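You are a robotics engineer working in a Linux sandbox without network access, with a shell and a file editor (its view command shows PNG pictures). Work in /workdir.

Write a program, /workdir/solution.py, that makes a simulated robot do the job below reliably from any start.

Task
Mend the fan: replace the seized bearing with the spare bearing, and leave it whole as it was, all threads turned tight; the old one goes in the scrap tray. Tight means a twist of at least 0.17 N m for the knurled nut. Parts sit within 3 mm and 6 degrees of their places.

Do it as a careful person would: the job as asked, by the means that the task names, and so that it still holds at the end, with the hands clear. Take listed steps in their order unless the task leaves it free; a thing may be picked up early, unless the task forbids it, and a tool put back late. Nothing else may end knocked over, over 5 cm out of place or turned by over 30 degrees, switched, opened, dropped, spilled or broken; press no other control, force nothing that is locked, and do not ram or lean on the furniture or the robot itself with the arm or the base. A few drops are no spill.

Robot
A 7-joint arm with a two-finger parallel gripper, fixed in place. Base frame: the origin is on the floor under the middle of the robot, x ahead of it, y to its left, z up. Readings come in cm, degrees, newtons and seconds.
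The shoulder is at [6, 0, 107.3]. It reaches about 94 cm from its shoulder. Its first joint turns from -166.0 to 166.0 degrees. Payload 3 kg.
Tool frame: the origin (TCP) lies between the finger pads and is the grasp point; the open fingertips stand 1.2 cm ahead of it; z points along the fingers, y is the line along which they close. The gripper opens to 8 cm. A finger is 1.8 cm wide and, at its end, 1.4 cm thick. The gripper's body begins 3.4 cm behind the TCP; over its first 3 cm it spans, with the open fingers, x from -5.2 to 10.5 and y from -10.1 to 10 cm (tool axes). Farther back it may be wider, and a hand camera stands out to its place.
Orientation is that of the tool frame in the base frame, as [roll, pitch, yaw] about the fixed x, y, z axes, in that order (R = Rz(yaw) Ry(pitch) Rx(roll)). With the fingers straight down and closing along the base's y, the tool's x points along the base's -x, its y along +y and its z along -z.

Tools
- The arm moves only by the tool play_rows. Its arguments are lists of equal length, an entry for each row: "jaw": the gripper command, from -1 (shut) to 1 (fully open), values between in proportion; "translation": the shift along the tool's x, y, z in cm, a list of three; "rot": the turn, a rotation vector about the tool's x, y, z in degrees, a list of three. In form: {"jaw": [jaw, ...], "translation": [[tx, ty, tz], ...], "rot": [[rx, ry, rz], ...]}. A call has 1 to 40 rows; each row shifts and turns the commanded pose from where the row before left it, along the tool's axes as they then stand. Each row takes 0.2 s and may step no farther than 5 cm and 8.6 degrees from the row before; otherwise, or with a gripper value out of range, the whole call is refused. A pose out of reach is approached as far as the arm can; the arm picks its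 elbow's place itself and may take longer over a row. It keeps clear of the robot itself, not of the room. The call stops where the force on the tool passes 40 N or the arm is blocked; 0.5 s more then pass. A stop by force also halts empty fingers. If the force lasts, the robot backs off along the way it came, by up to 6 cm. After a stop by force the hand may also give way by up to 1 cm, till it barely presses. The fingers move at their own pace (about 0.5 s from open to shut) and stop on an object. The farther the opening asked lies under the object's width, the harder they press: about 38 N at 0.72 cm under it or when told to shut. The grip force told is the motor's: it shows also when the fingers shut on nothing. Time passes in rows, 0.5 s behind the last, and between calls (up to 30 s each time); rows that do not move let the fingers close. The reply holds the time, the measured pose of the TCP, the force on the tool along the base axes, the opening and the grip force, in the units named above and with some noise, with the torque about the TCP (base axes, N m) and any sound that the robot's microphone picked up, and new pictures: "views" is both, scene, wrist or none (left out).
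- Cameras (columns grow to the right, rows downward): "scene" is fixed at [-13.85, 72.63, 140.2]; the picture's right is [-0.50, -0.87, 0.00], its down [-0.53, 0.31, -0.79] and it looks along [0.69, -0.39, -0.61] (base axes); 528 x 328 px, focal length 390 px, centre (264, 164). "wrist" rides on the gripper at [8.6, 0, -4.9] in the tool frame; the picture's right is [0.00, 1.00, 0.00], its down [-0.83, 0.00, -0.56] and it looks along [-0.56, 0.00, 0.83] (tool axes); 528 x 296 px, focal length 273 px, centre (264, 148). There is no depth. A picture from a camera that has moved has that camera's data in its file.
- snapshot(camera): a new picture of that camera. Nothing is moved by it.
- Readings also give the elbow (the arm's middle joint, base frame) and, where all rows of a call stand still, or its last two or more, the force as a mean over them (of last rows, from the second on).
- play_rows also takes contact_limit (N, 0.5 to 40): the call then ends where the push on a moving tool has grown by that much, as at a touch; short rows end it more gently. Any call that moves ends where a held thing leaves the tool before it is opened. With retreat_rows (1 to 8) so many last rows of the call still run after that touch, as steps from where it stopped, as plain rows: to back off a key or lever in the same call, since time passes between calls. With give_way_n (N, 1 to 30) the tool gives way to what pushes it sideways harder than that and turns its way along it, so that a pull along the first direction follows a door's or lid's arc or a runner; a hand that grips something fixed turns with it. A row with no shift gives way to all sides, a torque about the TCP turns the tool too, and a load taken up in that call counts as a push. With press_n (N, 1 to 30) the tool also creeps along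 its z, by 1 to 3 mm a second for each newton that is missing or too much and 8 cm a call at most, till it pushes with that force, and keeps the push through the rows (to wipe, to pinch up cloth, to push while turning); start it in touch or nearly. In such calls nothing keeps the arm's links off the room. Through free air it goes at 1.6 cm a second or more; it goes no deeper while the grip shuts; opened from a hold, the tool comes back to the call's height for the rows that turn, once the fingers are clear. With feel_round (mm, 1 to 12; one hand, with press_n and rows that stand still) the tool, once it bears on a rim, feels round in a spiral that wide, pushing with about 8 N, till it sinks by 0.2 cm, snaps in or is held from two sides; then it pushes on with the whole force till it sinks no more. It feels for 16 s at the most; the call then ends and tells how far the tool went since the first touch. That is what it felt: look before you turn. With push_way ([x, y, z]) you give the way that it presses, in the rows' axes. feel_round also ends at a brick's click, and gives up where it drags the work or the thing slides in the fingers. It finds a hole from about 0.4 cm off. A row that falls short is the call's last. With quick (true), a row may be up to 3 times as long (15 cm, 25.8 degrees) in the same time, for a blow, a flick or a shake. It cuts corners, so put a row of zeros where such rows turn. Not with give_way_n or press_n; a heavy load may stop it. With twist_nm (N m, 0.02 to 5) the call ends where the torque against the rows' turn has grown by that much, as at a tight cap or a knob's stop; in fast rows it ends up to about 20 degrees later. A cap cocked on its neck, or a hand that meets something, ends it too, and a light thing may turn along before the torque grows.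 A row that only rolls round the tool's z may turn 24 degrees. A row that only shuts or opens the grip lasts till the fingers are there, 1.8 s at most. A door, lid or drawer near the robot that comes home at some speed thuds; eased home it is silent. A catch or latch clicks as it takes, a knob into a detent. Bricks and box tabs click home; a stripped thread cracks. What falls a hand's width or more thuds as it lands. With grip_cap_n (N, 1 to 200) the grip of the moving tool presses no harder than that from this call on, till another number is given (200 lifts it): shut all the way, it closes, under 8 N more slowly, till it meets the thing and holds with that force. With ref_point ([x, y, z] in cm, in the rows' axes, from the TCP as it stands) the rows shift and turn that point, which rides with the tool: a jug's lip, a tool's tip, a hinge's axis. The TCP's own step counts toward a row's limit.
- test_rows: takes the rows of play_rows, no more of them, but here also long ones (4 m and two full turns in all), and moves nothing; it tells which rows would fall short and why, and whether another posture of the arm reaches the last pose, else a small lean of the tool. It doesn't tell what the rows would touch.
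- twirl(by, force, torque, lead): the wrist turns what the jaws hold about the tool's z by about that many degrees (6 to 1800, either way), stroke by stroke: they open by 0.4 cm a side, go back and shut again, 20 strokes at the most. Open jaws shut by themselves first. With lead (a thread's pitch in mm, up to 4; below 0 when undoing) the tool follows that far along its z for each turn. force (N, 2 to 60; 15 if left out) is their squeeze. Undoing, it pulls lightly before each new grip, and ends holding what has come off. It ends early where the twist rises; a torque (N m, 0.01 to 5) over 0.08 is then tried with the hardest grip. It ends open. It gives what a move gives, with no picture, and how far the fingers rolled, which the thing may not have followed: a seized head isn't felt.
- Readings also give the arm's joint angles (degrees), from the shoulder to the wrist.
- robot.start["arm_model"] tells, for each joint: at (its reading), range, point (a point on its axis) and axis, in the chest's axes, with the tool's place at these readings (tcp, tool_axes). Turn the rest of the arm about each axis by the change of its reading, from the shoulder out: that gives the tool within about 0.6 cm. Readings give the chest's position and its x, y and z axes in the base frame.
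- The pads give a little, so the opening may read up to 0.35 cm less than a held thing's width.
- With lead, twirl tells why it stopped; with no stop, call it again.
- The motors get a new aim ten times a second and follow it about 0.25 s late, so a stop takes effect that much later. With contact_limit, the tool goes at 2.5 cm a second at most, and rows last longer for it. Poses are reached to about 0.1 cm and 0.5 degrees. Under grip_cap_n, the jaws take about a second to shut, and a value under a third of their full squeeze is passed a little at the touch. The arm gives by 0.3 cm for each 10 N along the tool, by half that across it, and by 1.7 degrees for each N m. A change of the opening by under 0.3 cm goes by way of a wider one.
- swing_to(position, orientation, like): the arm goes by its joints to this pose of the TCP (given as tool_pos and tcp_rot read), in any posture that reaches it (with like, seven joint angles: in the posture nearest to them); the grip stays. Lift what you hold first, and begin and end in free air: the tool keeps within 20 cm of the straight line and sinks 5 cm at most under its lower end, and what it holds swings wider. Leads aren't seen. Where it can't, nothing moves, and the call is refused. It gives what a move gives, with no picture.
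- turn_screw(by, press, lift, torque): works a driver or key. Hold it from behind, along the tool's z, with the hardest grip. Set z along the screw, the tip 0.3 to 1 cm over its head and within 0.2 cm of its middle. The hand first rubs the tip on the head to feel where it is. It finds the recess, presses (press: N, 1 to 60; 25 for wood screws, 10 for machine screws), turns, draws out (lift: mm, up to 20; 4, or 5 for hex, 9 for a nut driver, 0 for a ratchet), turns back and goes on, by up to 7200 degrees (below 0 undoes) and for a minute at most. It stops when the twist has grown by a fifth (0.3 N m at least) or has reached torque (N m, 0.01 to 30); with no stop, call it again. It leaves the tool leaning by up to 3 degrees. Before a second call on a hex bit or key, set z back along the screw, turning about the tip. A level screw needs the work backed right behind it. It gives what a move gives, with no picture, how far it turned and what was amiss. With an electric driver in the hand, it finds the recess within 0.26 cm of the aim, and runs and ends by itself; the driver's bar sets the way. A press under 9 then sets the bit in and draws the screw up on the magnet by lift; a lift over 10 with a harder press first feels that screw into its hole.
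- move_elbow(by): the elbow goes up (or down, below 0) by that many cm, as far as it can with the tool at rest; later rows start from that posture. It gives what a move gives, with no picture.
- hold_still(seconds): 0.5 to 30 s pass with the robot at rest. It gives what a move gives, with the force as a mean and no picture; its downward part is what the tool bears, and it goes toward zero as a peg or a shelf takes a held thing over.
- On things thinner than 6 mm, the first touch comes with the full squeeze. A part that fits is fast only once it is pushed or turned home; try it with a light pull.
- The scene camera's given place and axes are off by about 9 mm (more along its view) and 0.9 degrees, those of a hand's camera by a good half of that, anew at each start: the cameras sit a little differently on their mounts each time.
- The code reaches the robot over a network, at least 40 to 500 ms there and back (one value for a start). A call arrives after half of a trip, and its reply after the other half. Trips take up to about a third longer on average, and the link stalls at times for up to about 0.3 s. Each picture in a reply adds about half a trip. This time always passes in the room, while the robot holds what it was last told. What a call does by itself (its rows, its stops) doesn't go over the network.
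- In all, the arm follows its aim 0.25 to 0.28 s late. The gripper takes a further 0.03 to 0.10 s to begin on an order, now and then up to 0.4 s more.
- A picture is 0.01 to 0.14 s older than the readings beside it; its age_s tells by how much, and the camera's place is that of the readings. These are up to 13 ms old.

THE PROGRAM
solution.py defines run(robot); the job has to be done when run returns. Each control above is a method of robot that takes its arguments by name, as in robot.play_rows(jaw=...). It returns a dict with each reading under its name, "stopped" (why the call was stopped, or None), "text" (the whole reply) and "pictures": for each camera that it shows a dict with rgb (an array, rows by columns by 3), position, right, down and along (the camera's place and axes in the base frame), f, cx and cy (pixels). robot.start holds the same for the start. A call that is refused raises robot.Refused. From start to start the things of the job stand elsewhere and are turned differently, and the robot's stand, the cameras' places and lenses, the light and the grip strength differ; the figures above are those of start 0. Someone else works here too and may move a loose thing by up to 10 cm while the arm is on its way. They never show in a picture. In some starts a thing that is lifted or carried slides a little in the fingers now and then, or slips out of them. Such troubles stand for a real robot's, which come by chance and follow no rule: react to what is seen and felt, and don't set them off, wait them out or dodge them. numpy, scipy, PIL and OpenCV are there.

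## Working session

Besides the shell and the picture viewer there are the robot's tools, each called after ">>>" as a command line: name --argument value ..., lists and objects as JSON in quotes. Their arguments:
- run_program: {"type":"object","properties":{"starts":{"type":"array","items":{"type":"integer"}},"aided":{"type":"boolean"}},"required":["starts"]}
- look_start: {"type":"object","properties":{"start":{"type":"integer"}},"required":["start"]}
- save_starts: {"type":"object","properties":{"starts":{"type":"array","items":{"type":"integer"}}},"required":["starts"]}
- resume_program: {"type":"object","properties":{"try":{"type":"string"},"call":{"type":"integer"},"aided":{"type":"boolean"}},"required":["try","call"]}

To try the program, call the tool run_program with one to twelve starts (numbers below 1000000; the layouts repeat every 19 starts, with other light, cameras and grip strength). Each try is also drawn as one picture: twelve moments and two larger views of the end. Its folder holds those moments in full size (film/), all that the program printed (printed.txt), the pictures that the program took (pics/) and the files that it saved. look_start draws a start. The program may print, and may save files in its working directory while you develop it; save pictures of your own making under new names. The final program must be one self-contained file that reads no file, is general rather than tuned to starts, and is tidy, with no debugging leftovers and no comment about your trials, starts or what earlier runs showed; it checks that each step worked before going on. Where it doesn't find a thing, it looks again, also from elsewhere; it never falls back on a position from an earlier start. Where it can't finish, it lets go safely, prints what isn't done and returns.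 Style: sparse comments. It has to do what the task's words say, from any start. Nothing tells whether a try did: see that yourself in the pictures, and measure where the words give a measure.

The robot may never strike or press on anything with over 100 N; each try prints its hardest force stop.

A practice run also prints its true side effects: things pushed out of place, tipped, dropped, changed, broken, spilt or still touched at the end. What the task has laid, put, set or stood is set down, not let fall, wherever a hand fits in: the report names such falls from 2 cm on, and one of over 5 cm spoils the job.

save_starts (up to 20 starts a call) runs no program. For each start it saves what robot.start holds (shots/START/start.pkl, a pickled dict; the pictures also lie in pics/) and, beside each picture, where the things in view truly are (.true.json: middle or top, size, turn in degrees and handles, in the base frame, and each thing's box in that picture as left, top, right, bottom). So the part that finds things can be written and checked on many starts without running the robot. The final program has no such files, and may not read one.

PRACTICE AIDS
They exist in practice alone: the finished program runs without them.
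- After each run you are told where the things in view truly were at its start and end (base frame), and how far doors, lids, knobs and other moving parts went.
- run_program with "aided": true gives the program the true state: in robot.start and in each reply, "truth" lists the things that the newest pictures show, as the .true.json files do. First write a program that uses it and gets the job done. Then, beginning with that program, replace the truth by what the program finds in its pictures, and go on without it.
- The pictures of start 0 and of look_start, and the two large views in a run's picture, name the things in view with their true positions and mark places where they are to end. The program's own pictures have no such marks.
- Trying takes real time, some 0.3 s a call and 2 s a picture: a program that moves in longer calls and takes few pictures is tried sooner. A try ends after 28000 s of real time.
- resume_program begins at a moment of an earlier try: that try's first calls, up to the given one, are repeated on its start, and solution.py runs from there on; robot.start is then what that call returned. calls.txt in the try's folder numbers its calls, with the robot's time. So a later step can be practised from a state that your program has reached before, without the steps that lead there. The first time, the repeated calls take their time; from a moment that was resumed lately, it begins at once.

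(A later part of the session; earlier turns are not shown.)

View /workdir/v/a.png

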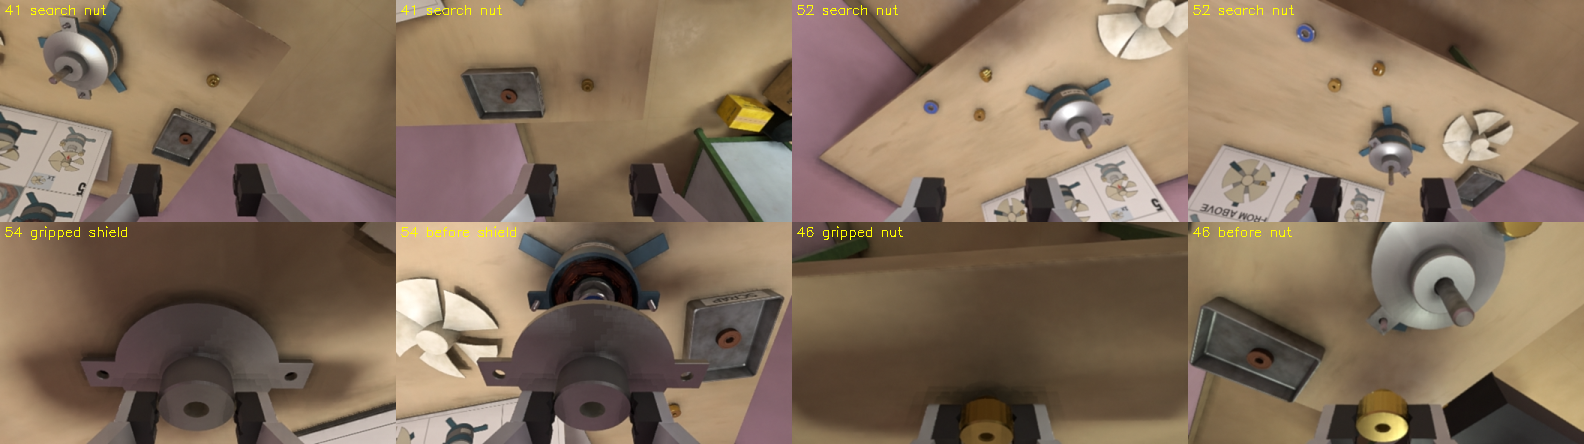

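```bash
cd /workdir && ls && wc -l src/* && cat mk.sh && cat src/a_head.py src/b_arm.py
```

```text
dev.py
exp.py
lg.py
lib0.py
mk.sh
pics
runs
sheet.py
shots
show.sh
solution.py
src
start0
t1.py
t2.py
t3.py
t_cal.py
t_fing.py
t_fing2.py
t_joint.py
v
   50 src/a_head.py
  107 src/b_arm.py
  203 src/c_eye.py
  123 src/e_bench.py
   74 src/f_looks_dev.txt
  151 src/g_hands.py
  273 src/h_job.py
   31 src/z_dev.py
 1012 total
cat src/a_head.py src/b_arm.py src/c_eye.py src/e_bench.py src/g_hands.py src/f_looks_dev.txt src/h_job.py src/z_dev.py exp.py > solution.py; python3 -m pyflakes solution.py 2>/dev/null; python3 -c "import solution"
"""Mend the fan: take it apart, swap the bearing, build it up again."""
import itertools
import re
from functools import cached_property

import cv2
import numpy as np
from scipy import ndimage, optimize
from scipy.spatial.transform import Rotation

UP = np.array([0.0, 0.0, 1.0])
SHOULDER = np.array([6.0, 0.0])


class Trouble(Exception):
    """A step went wrong; the caller may try it again."""


def heading(degrees):
    a = np.radians(degrees)
    return np.array([np.cos(a), np.sin(a), 0.0])


def bearing_of(v):
    return np.degrees(np.arctan2(v[1], v[0]))


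def wrap(degrees, period=360.0):
    return (degrees + period / 2) % period - period / 2


def turn(axes, degrees):
    return Rotation.from_euler(axes, degrees, degrees=True).as_matrix()


def attitude(yaw, pitch=0.0, roll=0.0):
    """Tool axes: fingers down, camera side toward yaw and raised by pitch."""
    return turn('ZYX', [yaw, -pitch, 180.0 + roll])


def azimuth(p):
    return bearing_of(np.asarray(p)[:2] - SHOULDER)


def at_height(p, z):
    return np.array([p[0], p[1], z], float)


def apart(a, b):
    return float(np.hypot(a[0] - b[0], a[1] - b[1]))


class Arm:
    """Moves of the hand, in the base frame, on top of play_rows."""

    TWIST = (-100.0, 185.0)  # what the last joint allows, from 'camera toward the robot'

    def __init__(self, robot):
        self.robot = robot
        self.sounds = []
        self.read(robot.start)
        self.opening = self.width

    def read(self, reply):
        self.reply = reply
        self.p = np.array(reply['tool_pos'], float)
        self.R = turn('xyz', reply['tcp_rot'])
        self.width = reply['grip_width']
        self.stopped = reply['stopped']
        self.force = np.array(reply.get('mean force') or reply['wrist_force'], float)
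        self.sounds += re.findall(r'[a-z]+', str(reply.get('heard') or ''))
        yaw, pitch, roll = Rotation.from_matrix(self.R).as_euler('ZYX', degrees=True)
        guess = azimuth(self.p) + 180.0 - reply['joint angles'][6]
        self.angles = np.array([guess + wrap(yaw - guess), -pitch, wrap(roll - 180.0)])
        return reply

    def play(self, shifts, turns, openings=None, **options):
        openings = [self.opening] * len(shifts) if openings is None else openings
        self.opening = openings[-1]
        return self.read(self.robot.play_rows(
            jaw=[float(np.clip(w / 4.0 - 1.0, -1.0, 1.0)) for w in openings],
            translation=np.asarray(shifts, float).tolist(),
            rot=np.asarray(turns, float).tolist(), **options))

    def unwrapped(self, p, yaw):
        middle = azimuth(p) + 180.0 + np.mean(self.TWIST)
        return middle + wrap(yaw - middle)

    def twist(self, p, yaw):
        return self.unwrapped(p, yaw) - azimuth(p) - 180.0

    def allows(self, p, yaw, swing=0.0):
        return self.TWIST[0] + swing <= self.twist(p, yaw) <= self.TWIST[1] - swing

    @staticmethod
    def rows(p0, angles0, p1, angles1, step, turn_step=8.0):
        n = int(max(1, np.ceil(np.linalg.norm(p1 - p0) / step),
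                    np.ceil(np.linalg.norm(angles1 - angles0) / turn_step)))
        axes = [attitude(*(angles0 + (angles1 - angles0) * i / n)) for i in range(n + 1)]
        shifts = [R.T @ (p1 - p0) / n for R in axes[:-1]]
        turns = [Rotation.from_matrix(a.T @ b).as_rotvec(degrees=True) for a, b in zip(axes, axes[1:])]
        return shifts, turns

    def move(self, p, yaw=None, pitch=0.0, roll=0.0, step=4.0, rest=0, **options):
        """Straight to a pose; False if something cut the move short."""
        p = np.asarray(p, float)
        angles = self.angles if yaw is None else np.array([self.unwrapped(p, yaw), pitch, roll])
        shifts, turns = self.rows(self.p, self.angles, p, angles, step, 7.5)
        shifts += [np.zeros(3)] * rest
        turns += [np.zeros(3)] * rest
        views = options.pop('views', 'none')
        for i in range(0, len(shifts), 40):
            last = i + 40 >= len(shifts)
            self.play(shifts[i:i + 40], turns[i:i + 40], views=views if last else 'none', **options)
            if self.stopped or 'out of reach' in self.reply['text']:
                return False
        return True

    def shift(self, by, step=1.0, rest=0, **options):
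        """A step from the commanded pose, which keeps whatever push there is."""
        by = np.asarray(by, float)
        n = int(np.clip(np.ceil(np.linalg.norm(by) / step), 1, 40 - rest))
        self.play([self.R.T @ by / n] * n + [np.zeros(3)] * rest, np.zeros((n + rest, 3)), **options)
        return not self.stopped

    def settle(self, p, within=0.05, height=0.1, tries=6):
        """Work the joints' stiction out until the tool reads p."""
        for _ in range(tries):
            miss = p - self.p
            if np.hypot(*miss[:2]) <= within and abs(miss[2]) <= height:
                return True
            self.shift(miss * 0.75)
        return apart(p, self.p) <= 2 * within

    def grip(self, opening, force=None, rest=1):
        options = {} if force is None else {'grip_cap_n': force}
        self.play(np.zeros((rest, 3)), np.zeros((rest, 3)), [opening] * rest, **options)
        return self.width

    def picture(self):
        pictures = self.reply.get('pictures') or {}
        if 'wrist' not in pictures:
            self.play(np.zeros((1, 3)), np.zeros((1, 3)), views='wrist')
            pictures = self.reply['pictures']
        return pictures['wrist']

    def could(self, poses):
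        """Whether the arm can pass through these (position, yaw, pitch) in turn."""
        shifts, turns = [], []
        p, angles = self.p, self.angles
        for goal, yaw, pitch in poses:
            aim = np.array([self.unwrapped(goal, yaw), pitch, 0.0])
            more = self.rows(p, angles, goal, aim, 4.0, 12.0)
            shifts, turns, p, angles = shifts + more[0], turns + more[1], goal, aim
        reply = self.robot.test_rows(jaw=[self.opening / 4.0 - 1.0] * len(shifts),
                                     translation=np.array(shifts).tolist(), rot=np.array(turns).tolist())
        return 'every row is in reach' in reply['text']
```

```bash
cd /workdir && cat src/c_eye.py src/e_bench.py
```

```text
LENS = np.array([[0.0, -0.8264, -0.5631], [1.0, 0.0, 0.0], [0.0, -0.5631, 0.8264]])  # camera axes in the tool


def sample(image, uv):
    """Bilinear values at pixel places of any shape."""
    flat = uv.reshape(-1, 2).astype(np.float32)
    n = len(flat)
    grid = np.resize(flat, (-(-n // 512), 512, 2))
    values = cv2.remap(image, grid, None, cv2.INTER_LINEAR, borderMode=cv2.BORDER_REPLICATE)
    return values.reshape(-1, *image.shape[2:])[:n].reshape(uv.shape[:-1] + image.shape[2:])


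def summit(profile):
    i = int(np.argmax(profile[1:-1])) + 1
    a, b, c = profile[i - 1:i + 2]
    return i + float(np.clip(0.5 * (a - c) / min(a - 2 * b + c, -1e-9), -1, 1))


class Mount:
    """Where the hand camera truly sits on the tool."""

    def __init__(self):
        self.x = np.array([8.6, 0.0, -4.93, 0.0, 0.0, 0.0])

    @staticmethod
    def axes(x):
        return LENS @ Rotation.from_rotvec(x[3:], degrees=True).as_matrix()

    def calibrate(self, views):
        """Fit the mount to features shared by the views and to the open fingertips."""
        first, second, a, b = matched_rays(views)
        if len(a) < 40:
            raise Trouble('too little texture in view to calibrate the hand camera')
        tools = np.array([v.p for v in views])
        axes = np.array([v.R for v in views])
        f, centre = views[0].f, views[0].centre
        tips = fingertip_marks(views)

        def epipolar(x):
            c, r = tools + axes @ x[:3], axes @ self.axes(x)
            base = c[second] - c[first]
            ra, rb = np.einsum('nij,nj->ni', r[first], a), np.einsum('nij,nj->ni', r[second], b)
            la = np.einsum('nji,nj->ni', r[first], np.cross(base, rb))[:, :2]
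            lb = np.einsum('nji,nj->ni', r[second], np.cross(base, ra))[:, :2]
            return f * np.sum(ra * np.cross(base, rb), 1) / np.sqrt(np.sum(la ** 2 + lb ** 2, 1) + 1e-9)

        def fingers(x):
            marks = np.array([[-0.68, -4.018, 1.124], [0.5, -4.6, 1.238], [-0.68, 4.018, 1.124], [0.5, 4.6, 1.238]])
            q = (marks - x[:3]) @ self.axes(x)
            return (f * q[:, :2] / q[:, 2:] + centre)[range(4), [0, 1, 0, 1]] - tips

        x = self.x
        for gate, scale in ((20.0, 3.0), (4.0, 1.0), (1.5, 0.3)):
            good = np.abs(epipolar(x)) < gate

            def misfit(x):
                e = epipolar(x)[good] / scale
                e = np.sign(e) * np.sqrt(np.log1p(e ** 2)) * scale
                return np.concatenate([e, 2.5 * fingers(x), 0.05 * (x - self.x)])
            x = optimize.least_squares(misfit, x).x
        if good.sum() < 30 or np.abs(fingers(x)).max() > 2.5:
            raise Trouble('the hand camera would not calibrate')
        self.x = x
        return triangulate(views, first[good], second[good], a[good], b[good])


def matched_rays(views):
    pairs = []
    for (i, one), (j, other) in itertools.combinations(enumerate(views), 2):
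        (ra, da), (rb, db) = one.features, other.features
        if min(len(ra), len(rb)) > 5 and np.linalg.norm(one.c - other.c) > 3.0:
            pairs += [(i, j, *ra[m.queryIdx], *rb[m.trainIdx]) for m, rival in cv2.BFMatcher().knnMatch(da, db, k=2)
                      if m.distance < 0.8 * rival.distance]
    pairs = np.array(pairs).reshape(-1, 8)
    return pairs[:, 0].astype(int), pairs[:, 1].astype(int), pairs[:, 2:5], pairs[:, 5:]


def triangulate(views, first, second, a, b):
    c, r = np.array([v.c for v in views]), np.array([v.axes for v in views])
    a, b = np.einsum('nij,nj->ni', r[first], a), np.einsum('nij,nj->ni', r[second], b)
    normal = np.cross(a, b)
    square = np.sum(normal ** 2, 1)
    along = np.sum(np.cross(c[second] - c[first], b) * normal, 1) / np.maximum(square, 1e-9)
    sound = (square > 0.03 * np.sum(a ** 2, 1) * np.sum(b ** 2, 1)) & (along > 5)
    return (c[first] + along[:, None] * a)[sound]


def fingertip_marks(views):
    """Inner column and top row of the left and of the right pad."""
    grey = np.mean([v.rgb.mean(2) for v in views if v.width > 7.8], 0)
    top_of_band, columns = int(0.66 * len(grey)), grey.shape[1]
    marks = []
    for side in (1, -1):
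        half = ndimage.gaussian_filter(grey[top_of_band:, ::side][:, :columns // 2], 0.7)
        labels, count = ndimage.label(half < 0.55 * np.median(half[:15, 100:]))
        if not count:
            raise Trouble('the fingertips are not to be seen')
        rows, cols = np.nonzero(labels == 1 + np.argmax(np.bincount(labels.ravel())[1:]))
        top = max(rows.min(), 5)
        inner = int(np.clip(cols[rows < top + 45].max(), 30, columns // 2 - 8))
        down, across = np.gradient(half)
        row = top - 5 + np.mean([summit(-down[top - 5:top + 6, c]) for c in range(inner - 24, inner - 11)])
        edge = [summit(across[r, inner - 6:inner + 6]) for r in range(top + 12, min(top + 34, len(half)))]
        column = inner - 6 + ndimage.uniform_filter1d(np.array(edge), 5).max()
        marks += [column if side > 0 else columns - 1 - column, top_of_band + row]
    return np.array(marks)


class View:
    """A picture of the hand camera, placed by the tool's pose and the mount."""

    def __init__(self, reply, mount):
        picture = reply['pictures']['wrist']
        self.mount = mount
        self.rgb = np.asarray(picture['rgb'], np.uint8)
        self.f = picture['f']
        self.centre = np.array([picture['cx'], picture['cy']]) - 0.5
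        self.p = np.array(reply['tool_pos'], float)
        self.R = np.array([picture['right'], picture['down'], picture['along']], float).T @ LENS.T
        self.width = reply['grip_width']

    @property
    def c(self):
        return self.p + self.R @ self.mount.x[:3]

    @property
    def axes(self):
        return self.R @ Mount.axes(self.mount.x)

    def project(self, points):
        q = (np.asarray(points, float) - self.c) @ self.axes
        return self.f * q[..., :2] / np.maximum(q[..., 2:], 0.05) + self.centre

    def on_level(self, uv, z):
        uv = np.asarray(uv, float)
        rays = np.concatenate([(uv - self.centre) / self.f, np.ones(uv.shape[:-1] + (1,))], -1) @ self.axes.T
        return self.c + rays * (z - self.c[2]) / np.minimum(rays[..., 2:], -1e-3)

    def outline(self, solids, grow=0):
        """Mask of convex solids, each given by its corners."""
        mask = np.zeros(self.rgb.shape[:2], np.uint8)
        for corners in solids:
            cv2.fillConvexPoly(mask, cv2.convexHull(np.clip(self.project(corners), -4e3, 4e3).round().astype(np.int32)), 1)
        return cv2.dilate(mask, np.ones((2 * grow + 1,) * 2, np.uint8)) > 0

    @cached_property
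    def clear(self):
        """1 where the picture shows neither a finger nor its own border."""
        sections = ((1.25, 0.65, 1.5), (0.8, 0.95, 1.7), (-1.0, 1.1, 2.1), (-2.2, 1.2, 3.4))
        fingers = [np.array([[x, side * (self.width / 2 + y), z] for z, half, thick in pair
                             for x in (-half, half) for y in (0.0, thick)]) @ self.R.T + self.p
                   for side in (-1, 1) for pair in zip(sections, sections[1:])]
        clear = ~self.outline(fingers, 3)
        clear[:2], clear[-2:], clear[:, :2], clear[:, -2:] = False, False, False, False
        return clear.astype(np.float32)

    @cached_property
    def features(self):
        grey = cv2.cvtColor(self.rgb, cv2.COLOR_RGB2GRAY)
        mask = np.full(grey.shape, 255, np.uint8)
        mask[int(0.7 * len(grey)):, 60:200] = mask[int(0.7 * len(grey)):, -200:-60] = 0
        sift = cv2.SIFT_create(1500, contrastThreshold=0.02, enable_precise_upscale=True)
        keys, looks = sift.detectAndCompute(grey, mask)
        if not keys:
            return np.zeros((0, 3)), None
        uv = (np.array([k.pt for k in keys]) - self.centre) / self.f
        return np.c_[uv, np.ones(len(uv))], np.sqrt(looks / looks.sum(1, keepdims=True))

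    @cached_property
    def tone(self):
        """Log brightness, redness and blueness: shade and colour cast only add to these."""
        r, g, b = np.log(self.rgb.astype(np.float32) + 10.0).transpose(2, 0, 1)
        return np.dstack([(r + g + b) / 3, r - g, b - g])

    def plan(self, grid, z, hidden=()):
        """The picture laid out on a level, and where that is valid."""
        uv = self.project(np.dstack([grid, np.full(grid.shape[:2], z)]))
        seen = sample(self.clear * ~self.outline(hidden), uv) > 0.99
        return sample(self.tone, uv), seen


def square_grid(centre, half, cell):
    steps = np.arange(-half, half + cell / 2, cell)
    return np.dstack(np.meshgrid(centre[0] + steps, centre[1] + steps))


def slopes(image, blur):
    smooth = cv2.GaussianBlur(image, (0, 0), blur)
    return cv2.Sobel(smooth, -1, 1, 0, ksize=1, scale=0.5), cv2.Sobel(smooth, -1, 0, 1, ksize=1, scale=0.5)


def grain(image, blur, faint):
    """Edges as complex numbers: twice the normal's angle, and a length from 0 (flat) to 1."""
    gx, gy = slopes(image, blur)
    g = gx + 1j * gy
    return (np.sum(g * g, -1) / (np.sum(np.abs(g) ** 2, -1) + faint ** 2)).astype(np.complex64)


def correlate(field, kernel):
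    return sum(cv2.filter2D(np.ascontiguousarray(part(field), np.float32), -1, part(kernel).astype(np.float32),
                            borderType=cv2.BORDER_CONSTANT) for part in (np.real, np.imag))


class Part:
    """A loose part of the fan: its make, and what is known of its whereabouts."""

    # grip width, opening, TCP over its underside, underside over the table when built in, radius, height
    MAKES = {'impeller': (3.68, 6.0, 3.4, 10.6, 7.6, 3.2),
             'shield': (3.74, 5.6, 3.15, 6.2, 6.4, 2.6),
             'nut': (2.18, 3.5, 1.8, 6.6, 1.2, 1.7),
             'old bearing': (2.9, 4.3, 1.35, 6.6, 1.5, 0.9),
             'spare bearing': (2.9, 4.6, 1.35, 6.6, 1.5, 0.9)}

    def __init__(self, kind, side=0):
        self.kind, self.side = kind, side
        self.width, self.opening, self.hang, self.seat, self.radius, self.height = self.MAKES[kind]
        self.place = 'fan'  # or 'hand', 'table', 'lost', 'loose', 'tray'
        self.p = None
        self.turn = 0.0
        self.home_turn = 0.0  # from the line of the studs
        self.in_hand = None  # middle of the underside in the tool frame


class Bench:
    """The table and what stands on it, for keeping the hand clear."""

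    STUD, SHAFT_TOP = 5.3, 12.6

    def __init__(self, parts):
        self.parts = parts
        self.table = self.motor = self.tray = self.board = None
        self.motor_turn = self.tray_turn = 0.0
        self.edges = []

    def seat_of(self, part):
        return at_height(self.motor, self.table + part.seat) + part.side * self.STUD * heading(self.motor_turn)

    def posts(self, but=None):
        """Obstacles as upright cylinders: middle, radius, height."""
        posts = [(self.motor, 9.4, 1.2), (self.motor, 4.6, 6.3), (self.motor, 0.5, self.SHAFT_TOP)]
        posts += [(self.motor + side * self.STUD * heading(self.motor_turn), 1.3, 8.6) for side in (-1, 1)]
        if self.tray is not None:
            posts += [(self.tray + s * 2.0 * heading(self.tray_turn + 90), 6.8, 2.5) for s in (-1, 1)]
        for part in self.parts:
            if part is not but and part.place == 'table':
                posts.append((part.p, part.radius, part.height))
            elif part is not but and part.place == 'fan':
                posts.append((self.seat_of(part), part.radius, part.seat + part.height))
        return posts

    def room(self, p, yaw, pitch=0.0, opening=4.0, but=None):
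        """The least gap between the hand and anything on the table."""
        points = hand_points(opening) @ attitude(yaw, pitch).T + p
        gaps = [np.maximum(np.hypot(*(points[:, :2] - middle[:2]).T) - radius, points[:, 2] - self.table - height).min()
                for middle, radius, height in self.posts(but)]
        return min(gaps + [self.board.gap(points).min() if self.board else np.inf])

    def on_table(self, xy, margin):
        inside = np.ones(np.shape(xy)[:-1], bool)
        for normal, offset in self.edges:
            inside &= np.asarray(xy)[..., :2] @ normal < offset - margin
        return inside

    def parking(self, part, shun=()):
        """Free places on the table for a part, the handiest first."""
        xy = square_grid(self.motor, 40.0, 1.5).reshape(-1, 2)
        reach = np.hypot(*(xy - SHOULDER).T)
        away = np.hypot(*(xy - self.motor[:2]).T)
        gap = np.min([np.hypot(*(xy - middle[:2]).T) - radius for middle, radius, _ in self.posts(part)]
                     + [np.hypot(*(xy - spot[:2]).T) - 6.0 for spot in shun], 0) - max(part.radius, 3.5)
        if self.board:
            gap = np.minimum(gap, self.board.gap(np.c_[xy, np.full(len(xy), self.table)]) - max(part.radius, 6.0))
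        free = (gap > 1.0) & (away > 15.0) & (reach > 35.0) & (reach < 78.0) & self.on_table(xy, part.radius + 1.5)
        cost = (away + 4.0 * np.maximum(5.0 - gap, 0) + 0.5 * np.maximum(np.abs(reach - 56.0) - 12.0, 0)
                + 12.0 * ~self.on_table(xy, part.radius + 6.0) + 4.0 * ~self.on_table(xy, part.radius + 11.0))
        return [at_height(spot, self.table) for spot in xy[free][np.argsort(cost[free])]]


def hand_points(opening):
    fingers = [(x, side * (opening / 2 + y), z) for x in (-0.9, 0.9) for side in (-1, 1)
               for y, z in ((0.0, 1.2), (1.4, 1.2), (2.2, -1.0), (3.4, -2.4))]
    body = [(x, y, z) for x in (-2.8, 0.0, 2.8) for y in np.linspace(-10.1, 10.1, 21) for z in (-3.4, -7.0)]
    camera = [(x, y, z) for x in (-5.2, 7.0, 8.7, 10.5) for y in np.linspace(-4.5, 4.5, 7) for z in (-4.0, -8.0)]
    wrist = [7.5 * heading(a) - z * UP for a in range(0, 360, 30) for z in (12.0, 18.0, 24.0, 30.0)]
    return np.array(fingers + body + camera + wrist)


class Board:
    """The leaflet: a board that leans back, with a prop behind it."""

    WIDTH, HEIGHT = 43.0, 27.0

    def __init__(self, points, table):
        self.foot, self.normal = points.mean(0), np.linalg.svd(points - points.mean(0), full_matrices=False)[2][2]
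        self.normal = self.normal * np.sign(self.normal[2])
        self.along = heading(bearing_of(self.normal) + 90)
        self.rise = np.cross(self.normal, self.along)
        self.foot = self.foot - self.rise * (self.foot[2] - table) / self.rise[2]
        low, high = np.percentile((points - self.foot) @ self.along, (1, 99))
        self.span = (min(low, high - self.WIDTH) - 0.5, max(high, low + self.WIDTH) + 0.5)

    @classmethod
    def among(cls, points, table):
        points = points[points[:, 2] > table + 1.0]
        best = np.zeros(len(points), bool)
        rng = np.random.default_rng(0)
        for _ in range(600 if len(points) > 20 else 0):
            a, b, c = points[rng.choice(len(points), 3, replace=False)]
            normal = np.cross(b - a, c - a)
            normal /= np.linalg.norm(normal) + 1e-9
            near = np.abs((points - a) @ normal) < 0.35
            if 0.35 < abs(normal[2]) < 0.8 and near.sum() > best.sum():
                best = near
        return cls(points[best], table) if best.sum() >= 20 else None

    def gap(self, points):
        d = points - self.foot
        side = d @ self.along
        return np.max([d @ self.normal, self.span[0] - side, side - self.span[1], d[:, 2] - self.HEIGHT], 0)

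    def corners(self):
        top = self.rise * self.HEIGHT / self.rise[2]
        return np.array([self.foot + s * self.along + up for s in self.span
                         for up in (0.3 * self.normal, top, top * (1, 1, 0))])
```

```bash
cd /workdir && cat src/g_hands.py src/f_looks_dev.txt
```

```text
class Hands:
    """Ways of handling the parts: travel, grip, set down, thread on, turn."""

    TRAVEL = 18.5  # TCP over the table, clear of the fan
    SQUEEZE = 30.0

    def __init__(self, robot):
        self.robot = robot
        self.arm = Arm(robot)
        self.impeller, self.shield = Part('impeller'), Part('shield')
        self.nuts = [Part('nut', 1), Part('nut', -1)]
        self.old, self.spare = Part('old bearing'), Part('spare bearing')
        self.spare.place = 'lost'
        self.bench = Bench([self.impeller, self.shield, *self.nuts, self.old, self.spare])

    @property
    def held(self):
        return next((part for part in self.bench.parts if part.place == 'hand'), None)

    def check_hold(self):
        part = self.held
        if part and self.arm.width < part.width - 0.6:
            part.place, part.p = 'lost', at_height(self.arm.p, self.bench.table)
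            raise Trouble(f'the {part.kind} slipped out of the fingers')

    def go(self, p, yaw=None, pitch=0.0, **options):
        arrived = self.arm.move(p, yaw, pitch, **options)
        self.check_hold()
        if not arrived and (self.arm.stopped or np.linalg.norm(self.arm.p - p) > 1.0):
            raise Trouble(f'the arm did not get there ({self.arm.stopped or "out of reach"})')

    def rise(self, z, step=2.0):
        if self.arm.p[2] < z - 0.3:
            self.go(at_height(self.arm.p, z), step=step)

    def travel(self, p, yaw, pitch=0.0, **options):
        """Up, across and down, keeping off the robot's own body."""
        arm = self.arm
        level = self.bench.table + self.TRAVEL
        if apart(arm.p, p) > 2.0 or abs(arm.unwrapped(p, yaw) - arm.angles[0]) + abs(pitch - arm.angles[1]) > 10.0:
            self.rise(level)
            middle = (arm.p + at_height(p, max(level, p[2]))) / 2
            if apart(middle, SHOULDER) < min(36.0, apart(p, SHOULDER) - 2.0):
                middle = at_height(SHOULDER, middle[2]) + 38.0 * heading(azimuth(middle))
                self.go(middle, (arm.angles[0] + arm.unwrapped(p, yaw)) / 2, step=3.0)
            if p[2] < level - 0.3:
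                self.go(at_height(p, level), yaw, pitch, step=3.0)
        self.go(p, yaw, pitch, step=3.0 if p[2] >= level - 0.3 else 1.5, **options)

    def best_yaw(self, p, part, choices=None, pitch=0.0):
        """A yaw with room for the hand at p, and the least twist of the wrist."""
        arm = self.arm
        choices = azimuth(p) + 180.0 + np.arange(-90.0, 181.0, 10.0) if choices is None else choices
        rated = [(min(self.bench.room(p, yaw, pitch, part.opening, part), 3.0), -abs(arm.twist(p, yaw) - 10.0), yaw)
                 for yaw in choices if arm.allows(p, yaw)]
        room, _, yaw = max(rated, key=lambda r: r[0] + r[1] / 150.0, default=(-1.0, 0.0, 0.0))
        return yaw, room

    def lower(self, z, beyond=0.6, limit=2.5):
        """Down to a touch that is due at the height z; False if there was none."""
        arm = self.arm
        touched = arm.p[2] > z + 0.9 and not arm.shift((z + 0.7 - arm.p[2]) * UP, step=0.4, contact_limit=4.0)
        touched = touched or not arm.shift((z - beyond - arm.p[2]) * UP, step=0.1, contact_limit=limit)
        self.check_hold()
        return touched

    def reach_for(self, p):
        """Down round a part with open fingers."""
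        arm = self.arm
        arm.settle(at_height(p, arm.p[2]), within=0.08, height=0.5)
        for z, step in ((p[2] + 1.6, 0.5), (p[2], 0.2)):
            if arm.p[2] > z + 0.05 and not arm.shift((z - arm.p[2]) * UP, step=step, contact_limit=3.5):
                if arm.p[2] > p[2] + 0.25:
                    raise Trouble('the fingers met something on the way down')
                arm.shift(0.1 * UP)
                p = at_height(p, max(arm.p[2], p[2]))
        arm.settle(p, within=0.04, height=0.06)

    def close_on(self, part, force=SQUEEZE):
        width = self.arm.grip(0.0, force, rest=3)
        if abs(width - part.width) > 0.25:
            self.arm.grip(min(8.0, max(part.opening, width + 1.0)), rest=2)
            raise Trouble(f'the fingers closed to {width:.1f} cm, not on the {part.kind}')

    def let_go(self, part, place):
        self.arm.grip(part.opening, rest=2)
        part.place = place

    def pulls(self, by=0.15):
        """Whether what the fingers hold stays fast under a light pull."""
        arm = self.arm
        arm.shift(np.zeros(3), rest=2)
        before, z = arm.force[2], arm.p[2]
        fast = False
        for lift in (1, 2, 3):
            arm.shift(by * UP, rest=3)
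            fast = arm.force[2] < min(before, 0.0) - 2.0
            if fast or arm.p[2] > z + 1.4 * by + 0.05:
                break
        arm.shift(-lift * by * UP, step=by)
        return fast

    def thread_on(self, axis, part, rim, depth):
        """Lower the held part over a pin. rim: TCP height where it can bear on the pin's end; depth: where it is on."""
        arm = self.arm
        aim = at_height(axis - arm.R @ part.in_hand, rim + 0.45)
        offsets = [np.zeros(3)] + [r * heading(a + 90 * r / 0.2) for r, n in ((0.2, 6), (0.4, 12)) for a in np.arange(n) * 360 / n]
        if arm.p[2] > rim + 1.2:
            arm.settle(at_height(aim, arm.p[2]), within=0.1, height=0.5)
            arm.shift((rim + 0.9 - arm.p[2]) * UP, step=0.4, contact_limit=4.0)
        for offset in offsets:
            arm.settle(aim + offset, within=0.035, height=0.15)
            self.check_hold()
            for _ in range(4):
                z = arm.p[2]
                if arm.shift((depth - 0.1 - z) * UP, step=0.08, contact_limit=2.5) or arm.p[2] < depth + 0.12:
                    return
                self.check_hold()
                arm.shift(np.zeros(3), rest=3)
                push = arm.force * (1, 1, 0)
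                if arm.p[2] > rim - 0.06 and np.linalg.norm(push) < 0.5 * arm.force[2] + 0.5:
                    break
                arm.shift(0.06 * push / max(np.linalg.norm(push), 1.0))
            arm.shift((aim[2] - arm.p[2]) * UP, step=0.3)
        raise Trouble(f'the {part.kind} would not go on')

    def strokes(self, count, way, part, pace=22.5, climb=0.025, **options):
        """Quarter turns of a held nut (way 1 tightens), with a new grip before each; False at a twist stop."""
        arm = self.arm
        back, ahead = 4, int(round(90.0 / pace))
        start = self.swing
        shifts, turns, openings = [], [], []
        for _ in range(count):
            again = -45.0 * way - start
            if abs(again) > 1.0:
                turns += [0.0] + [again / back] * back + [0.0, 0.0]
                openings += [part.opening] * (1 + back) + [0.0, 0.0]
                shifts += [0.0] * (back + 3)
            turns += [90.0 * way / ahead] * ahead
            openings += [0.0] * ahead
            shifts += [climb * way / ahead] * ahead
            start = 45.0 * way
        arm.play(np.outer(shifts, UP), np.outer(turns, UP), openings, **options)
        return not arm.stopped

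    @property
    def swing(self):
        """How far the hand is rolled, in the tightening way, from the line of the studs."""
        return wrap(self.bench.motor_turn - self.arm.angles[0], 180.0)
class Looks(Hands):
    def __init__(self, robot):
        super().__init__(robot); self.mount=Mount()
    def T(self,name,near=None):
        ts=[t for t in self.robot.last_truth if t['name']==name and 'centre' in t]
        if near is not None: ts.sort(key=lambda t:apart(t['centre'],near))
        return ts[0] if ts else None
    NAMES={'impeller':'fan impeller','shield':'end shield','nut':'knurled nut','old bearing':'seized bearing','spare bearing':'spare bearing'}
    def look(self,p,yaw,pitch=0.0,tag='',direct=False):
        self.robot.tag=tag
        (self.go if direct else self.travel)(p,yaw,pitch,rest=1,views='wrist')
        return View(self.arm.reply,self.mount)
    def snap(self,tag):
        self.robot.tag=tag; self.arm.shift(np.zeros(3),views='wrist')
    def survey(self):
        arm,b=self.arm,self.bench
        V=[View(self.robot.start,self.mount)]
        top=at_height(arm.p,120); az=azimuth(top); t0=arm.twist(top,180)
        V.append(self.look(top,180,tag='pan',direct=True))
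        for t in sorted((-80,-40,0,40,80),reverse=t0>0): V.append(self.look(top,az+180+t,tag='pan',direct=True))
        tr=self.robot.truth; b.table=74.0
        b.motor=np.array(tr['fan impeller']['centre']); az=azimuth(b.motor)
        hub=at_height(SHOULDER,118)+np.clip(apart(b.motor,SHOULDER)-10,38,52)*heading(az)
        for t in sorted((-80,-40,0,40,80),reverse=t0<=0): V.append(self.look(hub,az+180+t,tag='over'))
        for t in sorted((-70,0,70),reverse=t0>0): V.append(self.look(at_height(b.motor,103)+4*heading(az+180+t),az+180+t,tag='fan'))
        P=self.mount.calibrate(V); b.board=Board.among(P,74.0)
        b.motor_turn=tr['end shield']['yaw']; b.tray=np.array(tr['scrap tray']['centre']); b.tray_turn=tr['scrap tray']['yaw']
        self.spare.p=at_height(tr['spare bearing']['centre'],74); self.spare.place='table'
        n=heading(b.tray_turn-90)[:2]; b.edges=[(n,n@b.tray[:2]+{0:0}.get(1,24))]
        n=heading(b.tray_turn+180)[:2]; b.edges.append((n,n@b.tray[:2]+7))
        pickle.dump(self.mount.x,open('mount.pkl','wb'))
    def upd(self):
        b=self.bench; t=self.T('exhaust fan motor')
        if t:
            b.motor_turn=t['yaw']; b.motor=np.array(t['centre'])-1.78*heading(t['yaw']+90)
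            on=[self.T(self.NAMES[p.kind]) for p in (self.impeller,self.shield,self.old,self.spare) if p.place in('fan','loose')]
            b.motor=np.mean([b.motor]+[o['centre'] for o in on if o],0)
    def see_motor(self,yaw,part=None):
        b=self.bench
        if part is None or part.kind!='impeller':
            other=yaw+(70 if self.arm.twist(b.motor,yaw)<40 else -70)
            self.look(at_height(b.motor,b.table+19.5+2.5*(self.impeller.place=='fan')),other,tag='motor'); self.upd()
        if part is not None and part.kind=='nut': self.look(at_height(b.seat_of(part),b.table+15.5),yaw,tag='nut on')
        elif part is self.impeller:
            self.look(at_height(b.motor,b.table+22),yaw,tag='hub'); part.turn=part.home_turn=self.T('fan impeller')['yaw']
        else: self.look(at_height(b.motor,b.table+18.5+3.5*(self.impeller.place=='fan')),yaw,tag='motor')
        self.upd()
    def search(self,part):
        p=part.p; az=azimuth(p)
        for t in (0,60):
            self.look(at_height(p,self.bench.table+30)+6*heading(az+180+t),az+180+t,tag='search '+part.kind)
            t=self.T(self.NAMES[part.kind],p)
            if t:
                log('FOUND',t['centre'],t['tilt'])
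                if t['foot_top_z'][0]<74.2 and t['tilt']<10: part.p=at_height(t['centre'],74); part.turn=t['yaw']; part.place='table'; return
        raise Trouble('not found')
    def see_part(self,part,yaw):
        self.look(part.p+(part.hang+7+(part.radius>5)*3)*UP,yaw,tag='table '+part.kind)
        t=self.T(self.NAMES[part.kind],part.p)
        if not t or apart(t['centre'],part.p)>11: part.place='lost'; return False
        d=apart(t['centre'],part.p); 
        if d>.3 or (part.radius>5 and abs(wrap(t['yaw']-part.turn))>3): log('MOVED',part.kind,round(d,1),t['centre'],t['yaw'],t['tilt'],round(part.turn))
        part.p=at_height(t['centre'],74); part.turn=t['yaw']
        return d<1
    def see_gripped(self,part): self.snap('gripped '+part.kind)
    def see_before_fitting(self,part):
        self.snap('before '+part.kind); self.upd(); t=self.T(self.NAMES[part.kind],self.arm.p)
        if t:
            h=self.arm.R.T@(at_height(t['centre'],t['foot_top_z'][0])-self.arm.p); log('INHAND',part.kind,h-part.in_hand,t['tilt'])
            if np.linalg.norm(h-part.in_hand)>.15: part.in_hand=h
    def see_tray(self):
        b=self.bench; yaw=min((b.tray_turn,b.tray_turn+180),key=lambda y:abs(self.arm.twist(b.tray,y)-10))
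        self.look(at_height(b.tray,b.table+18.5),yaw,tag='tray'); t=self.T('scrap tray'); b.tray=np.array(t['centre']); return yaw
    def see_scrapped(self): self.snap('scrapped')
```

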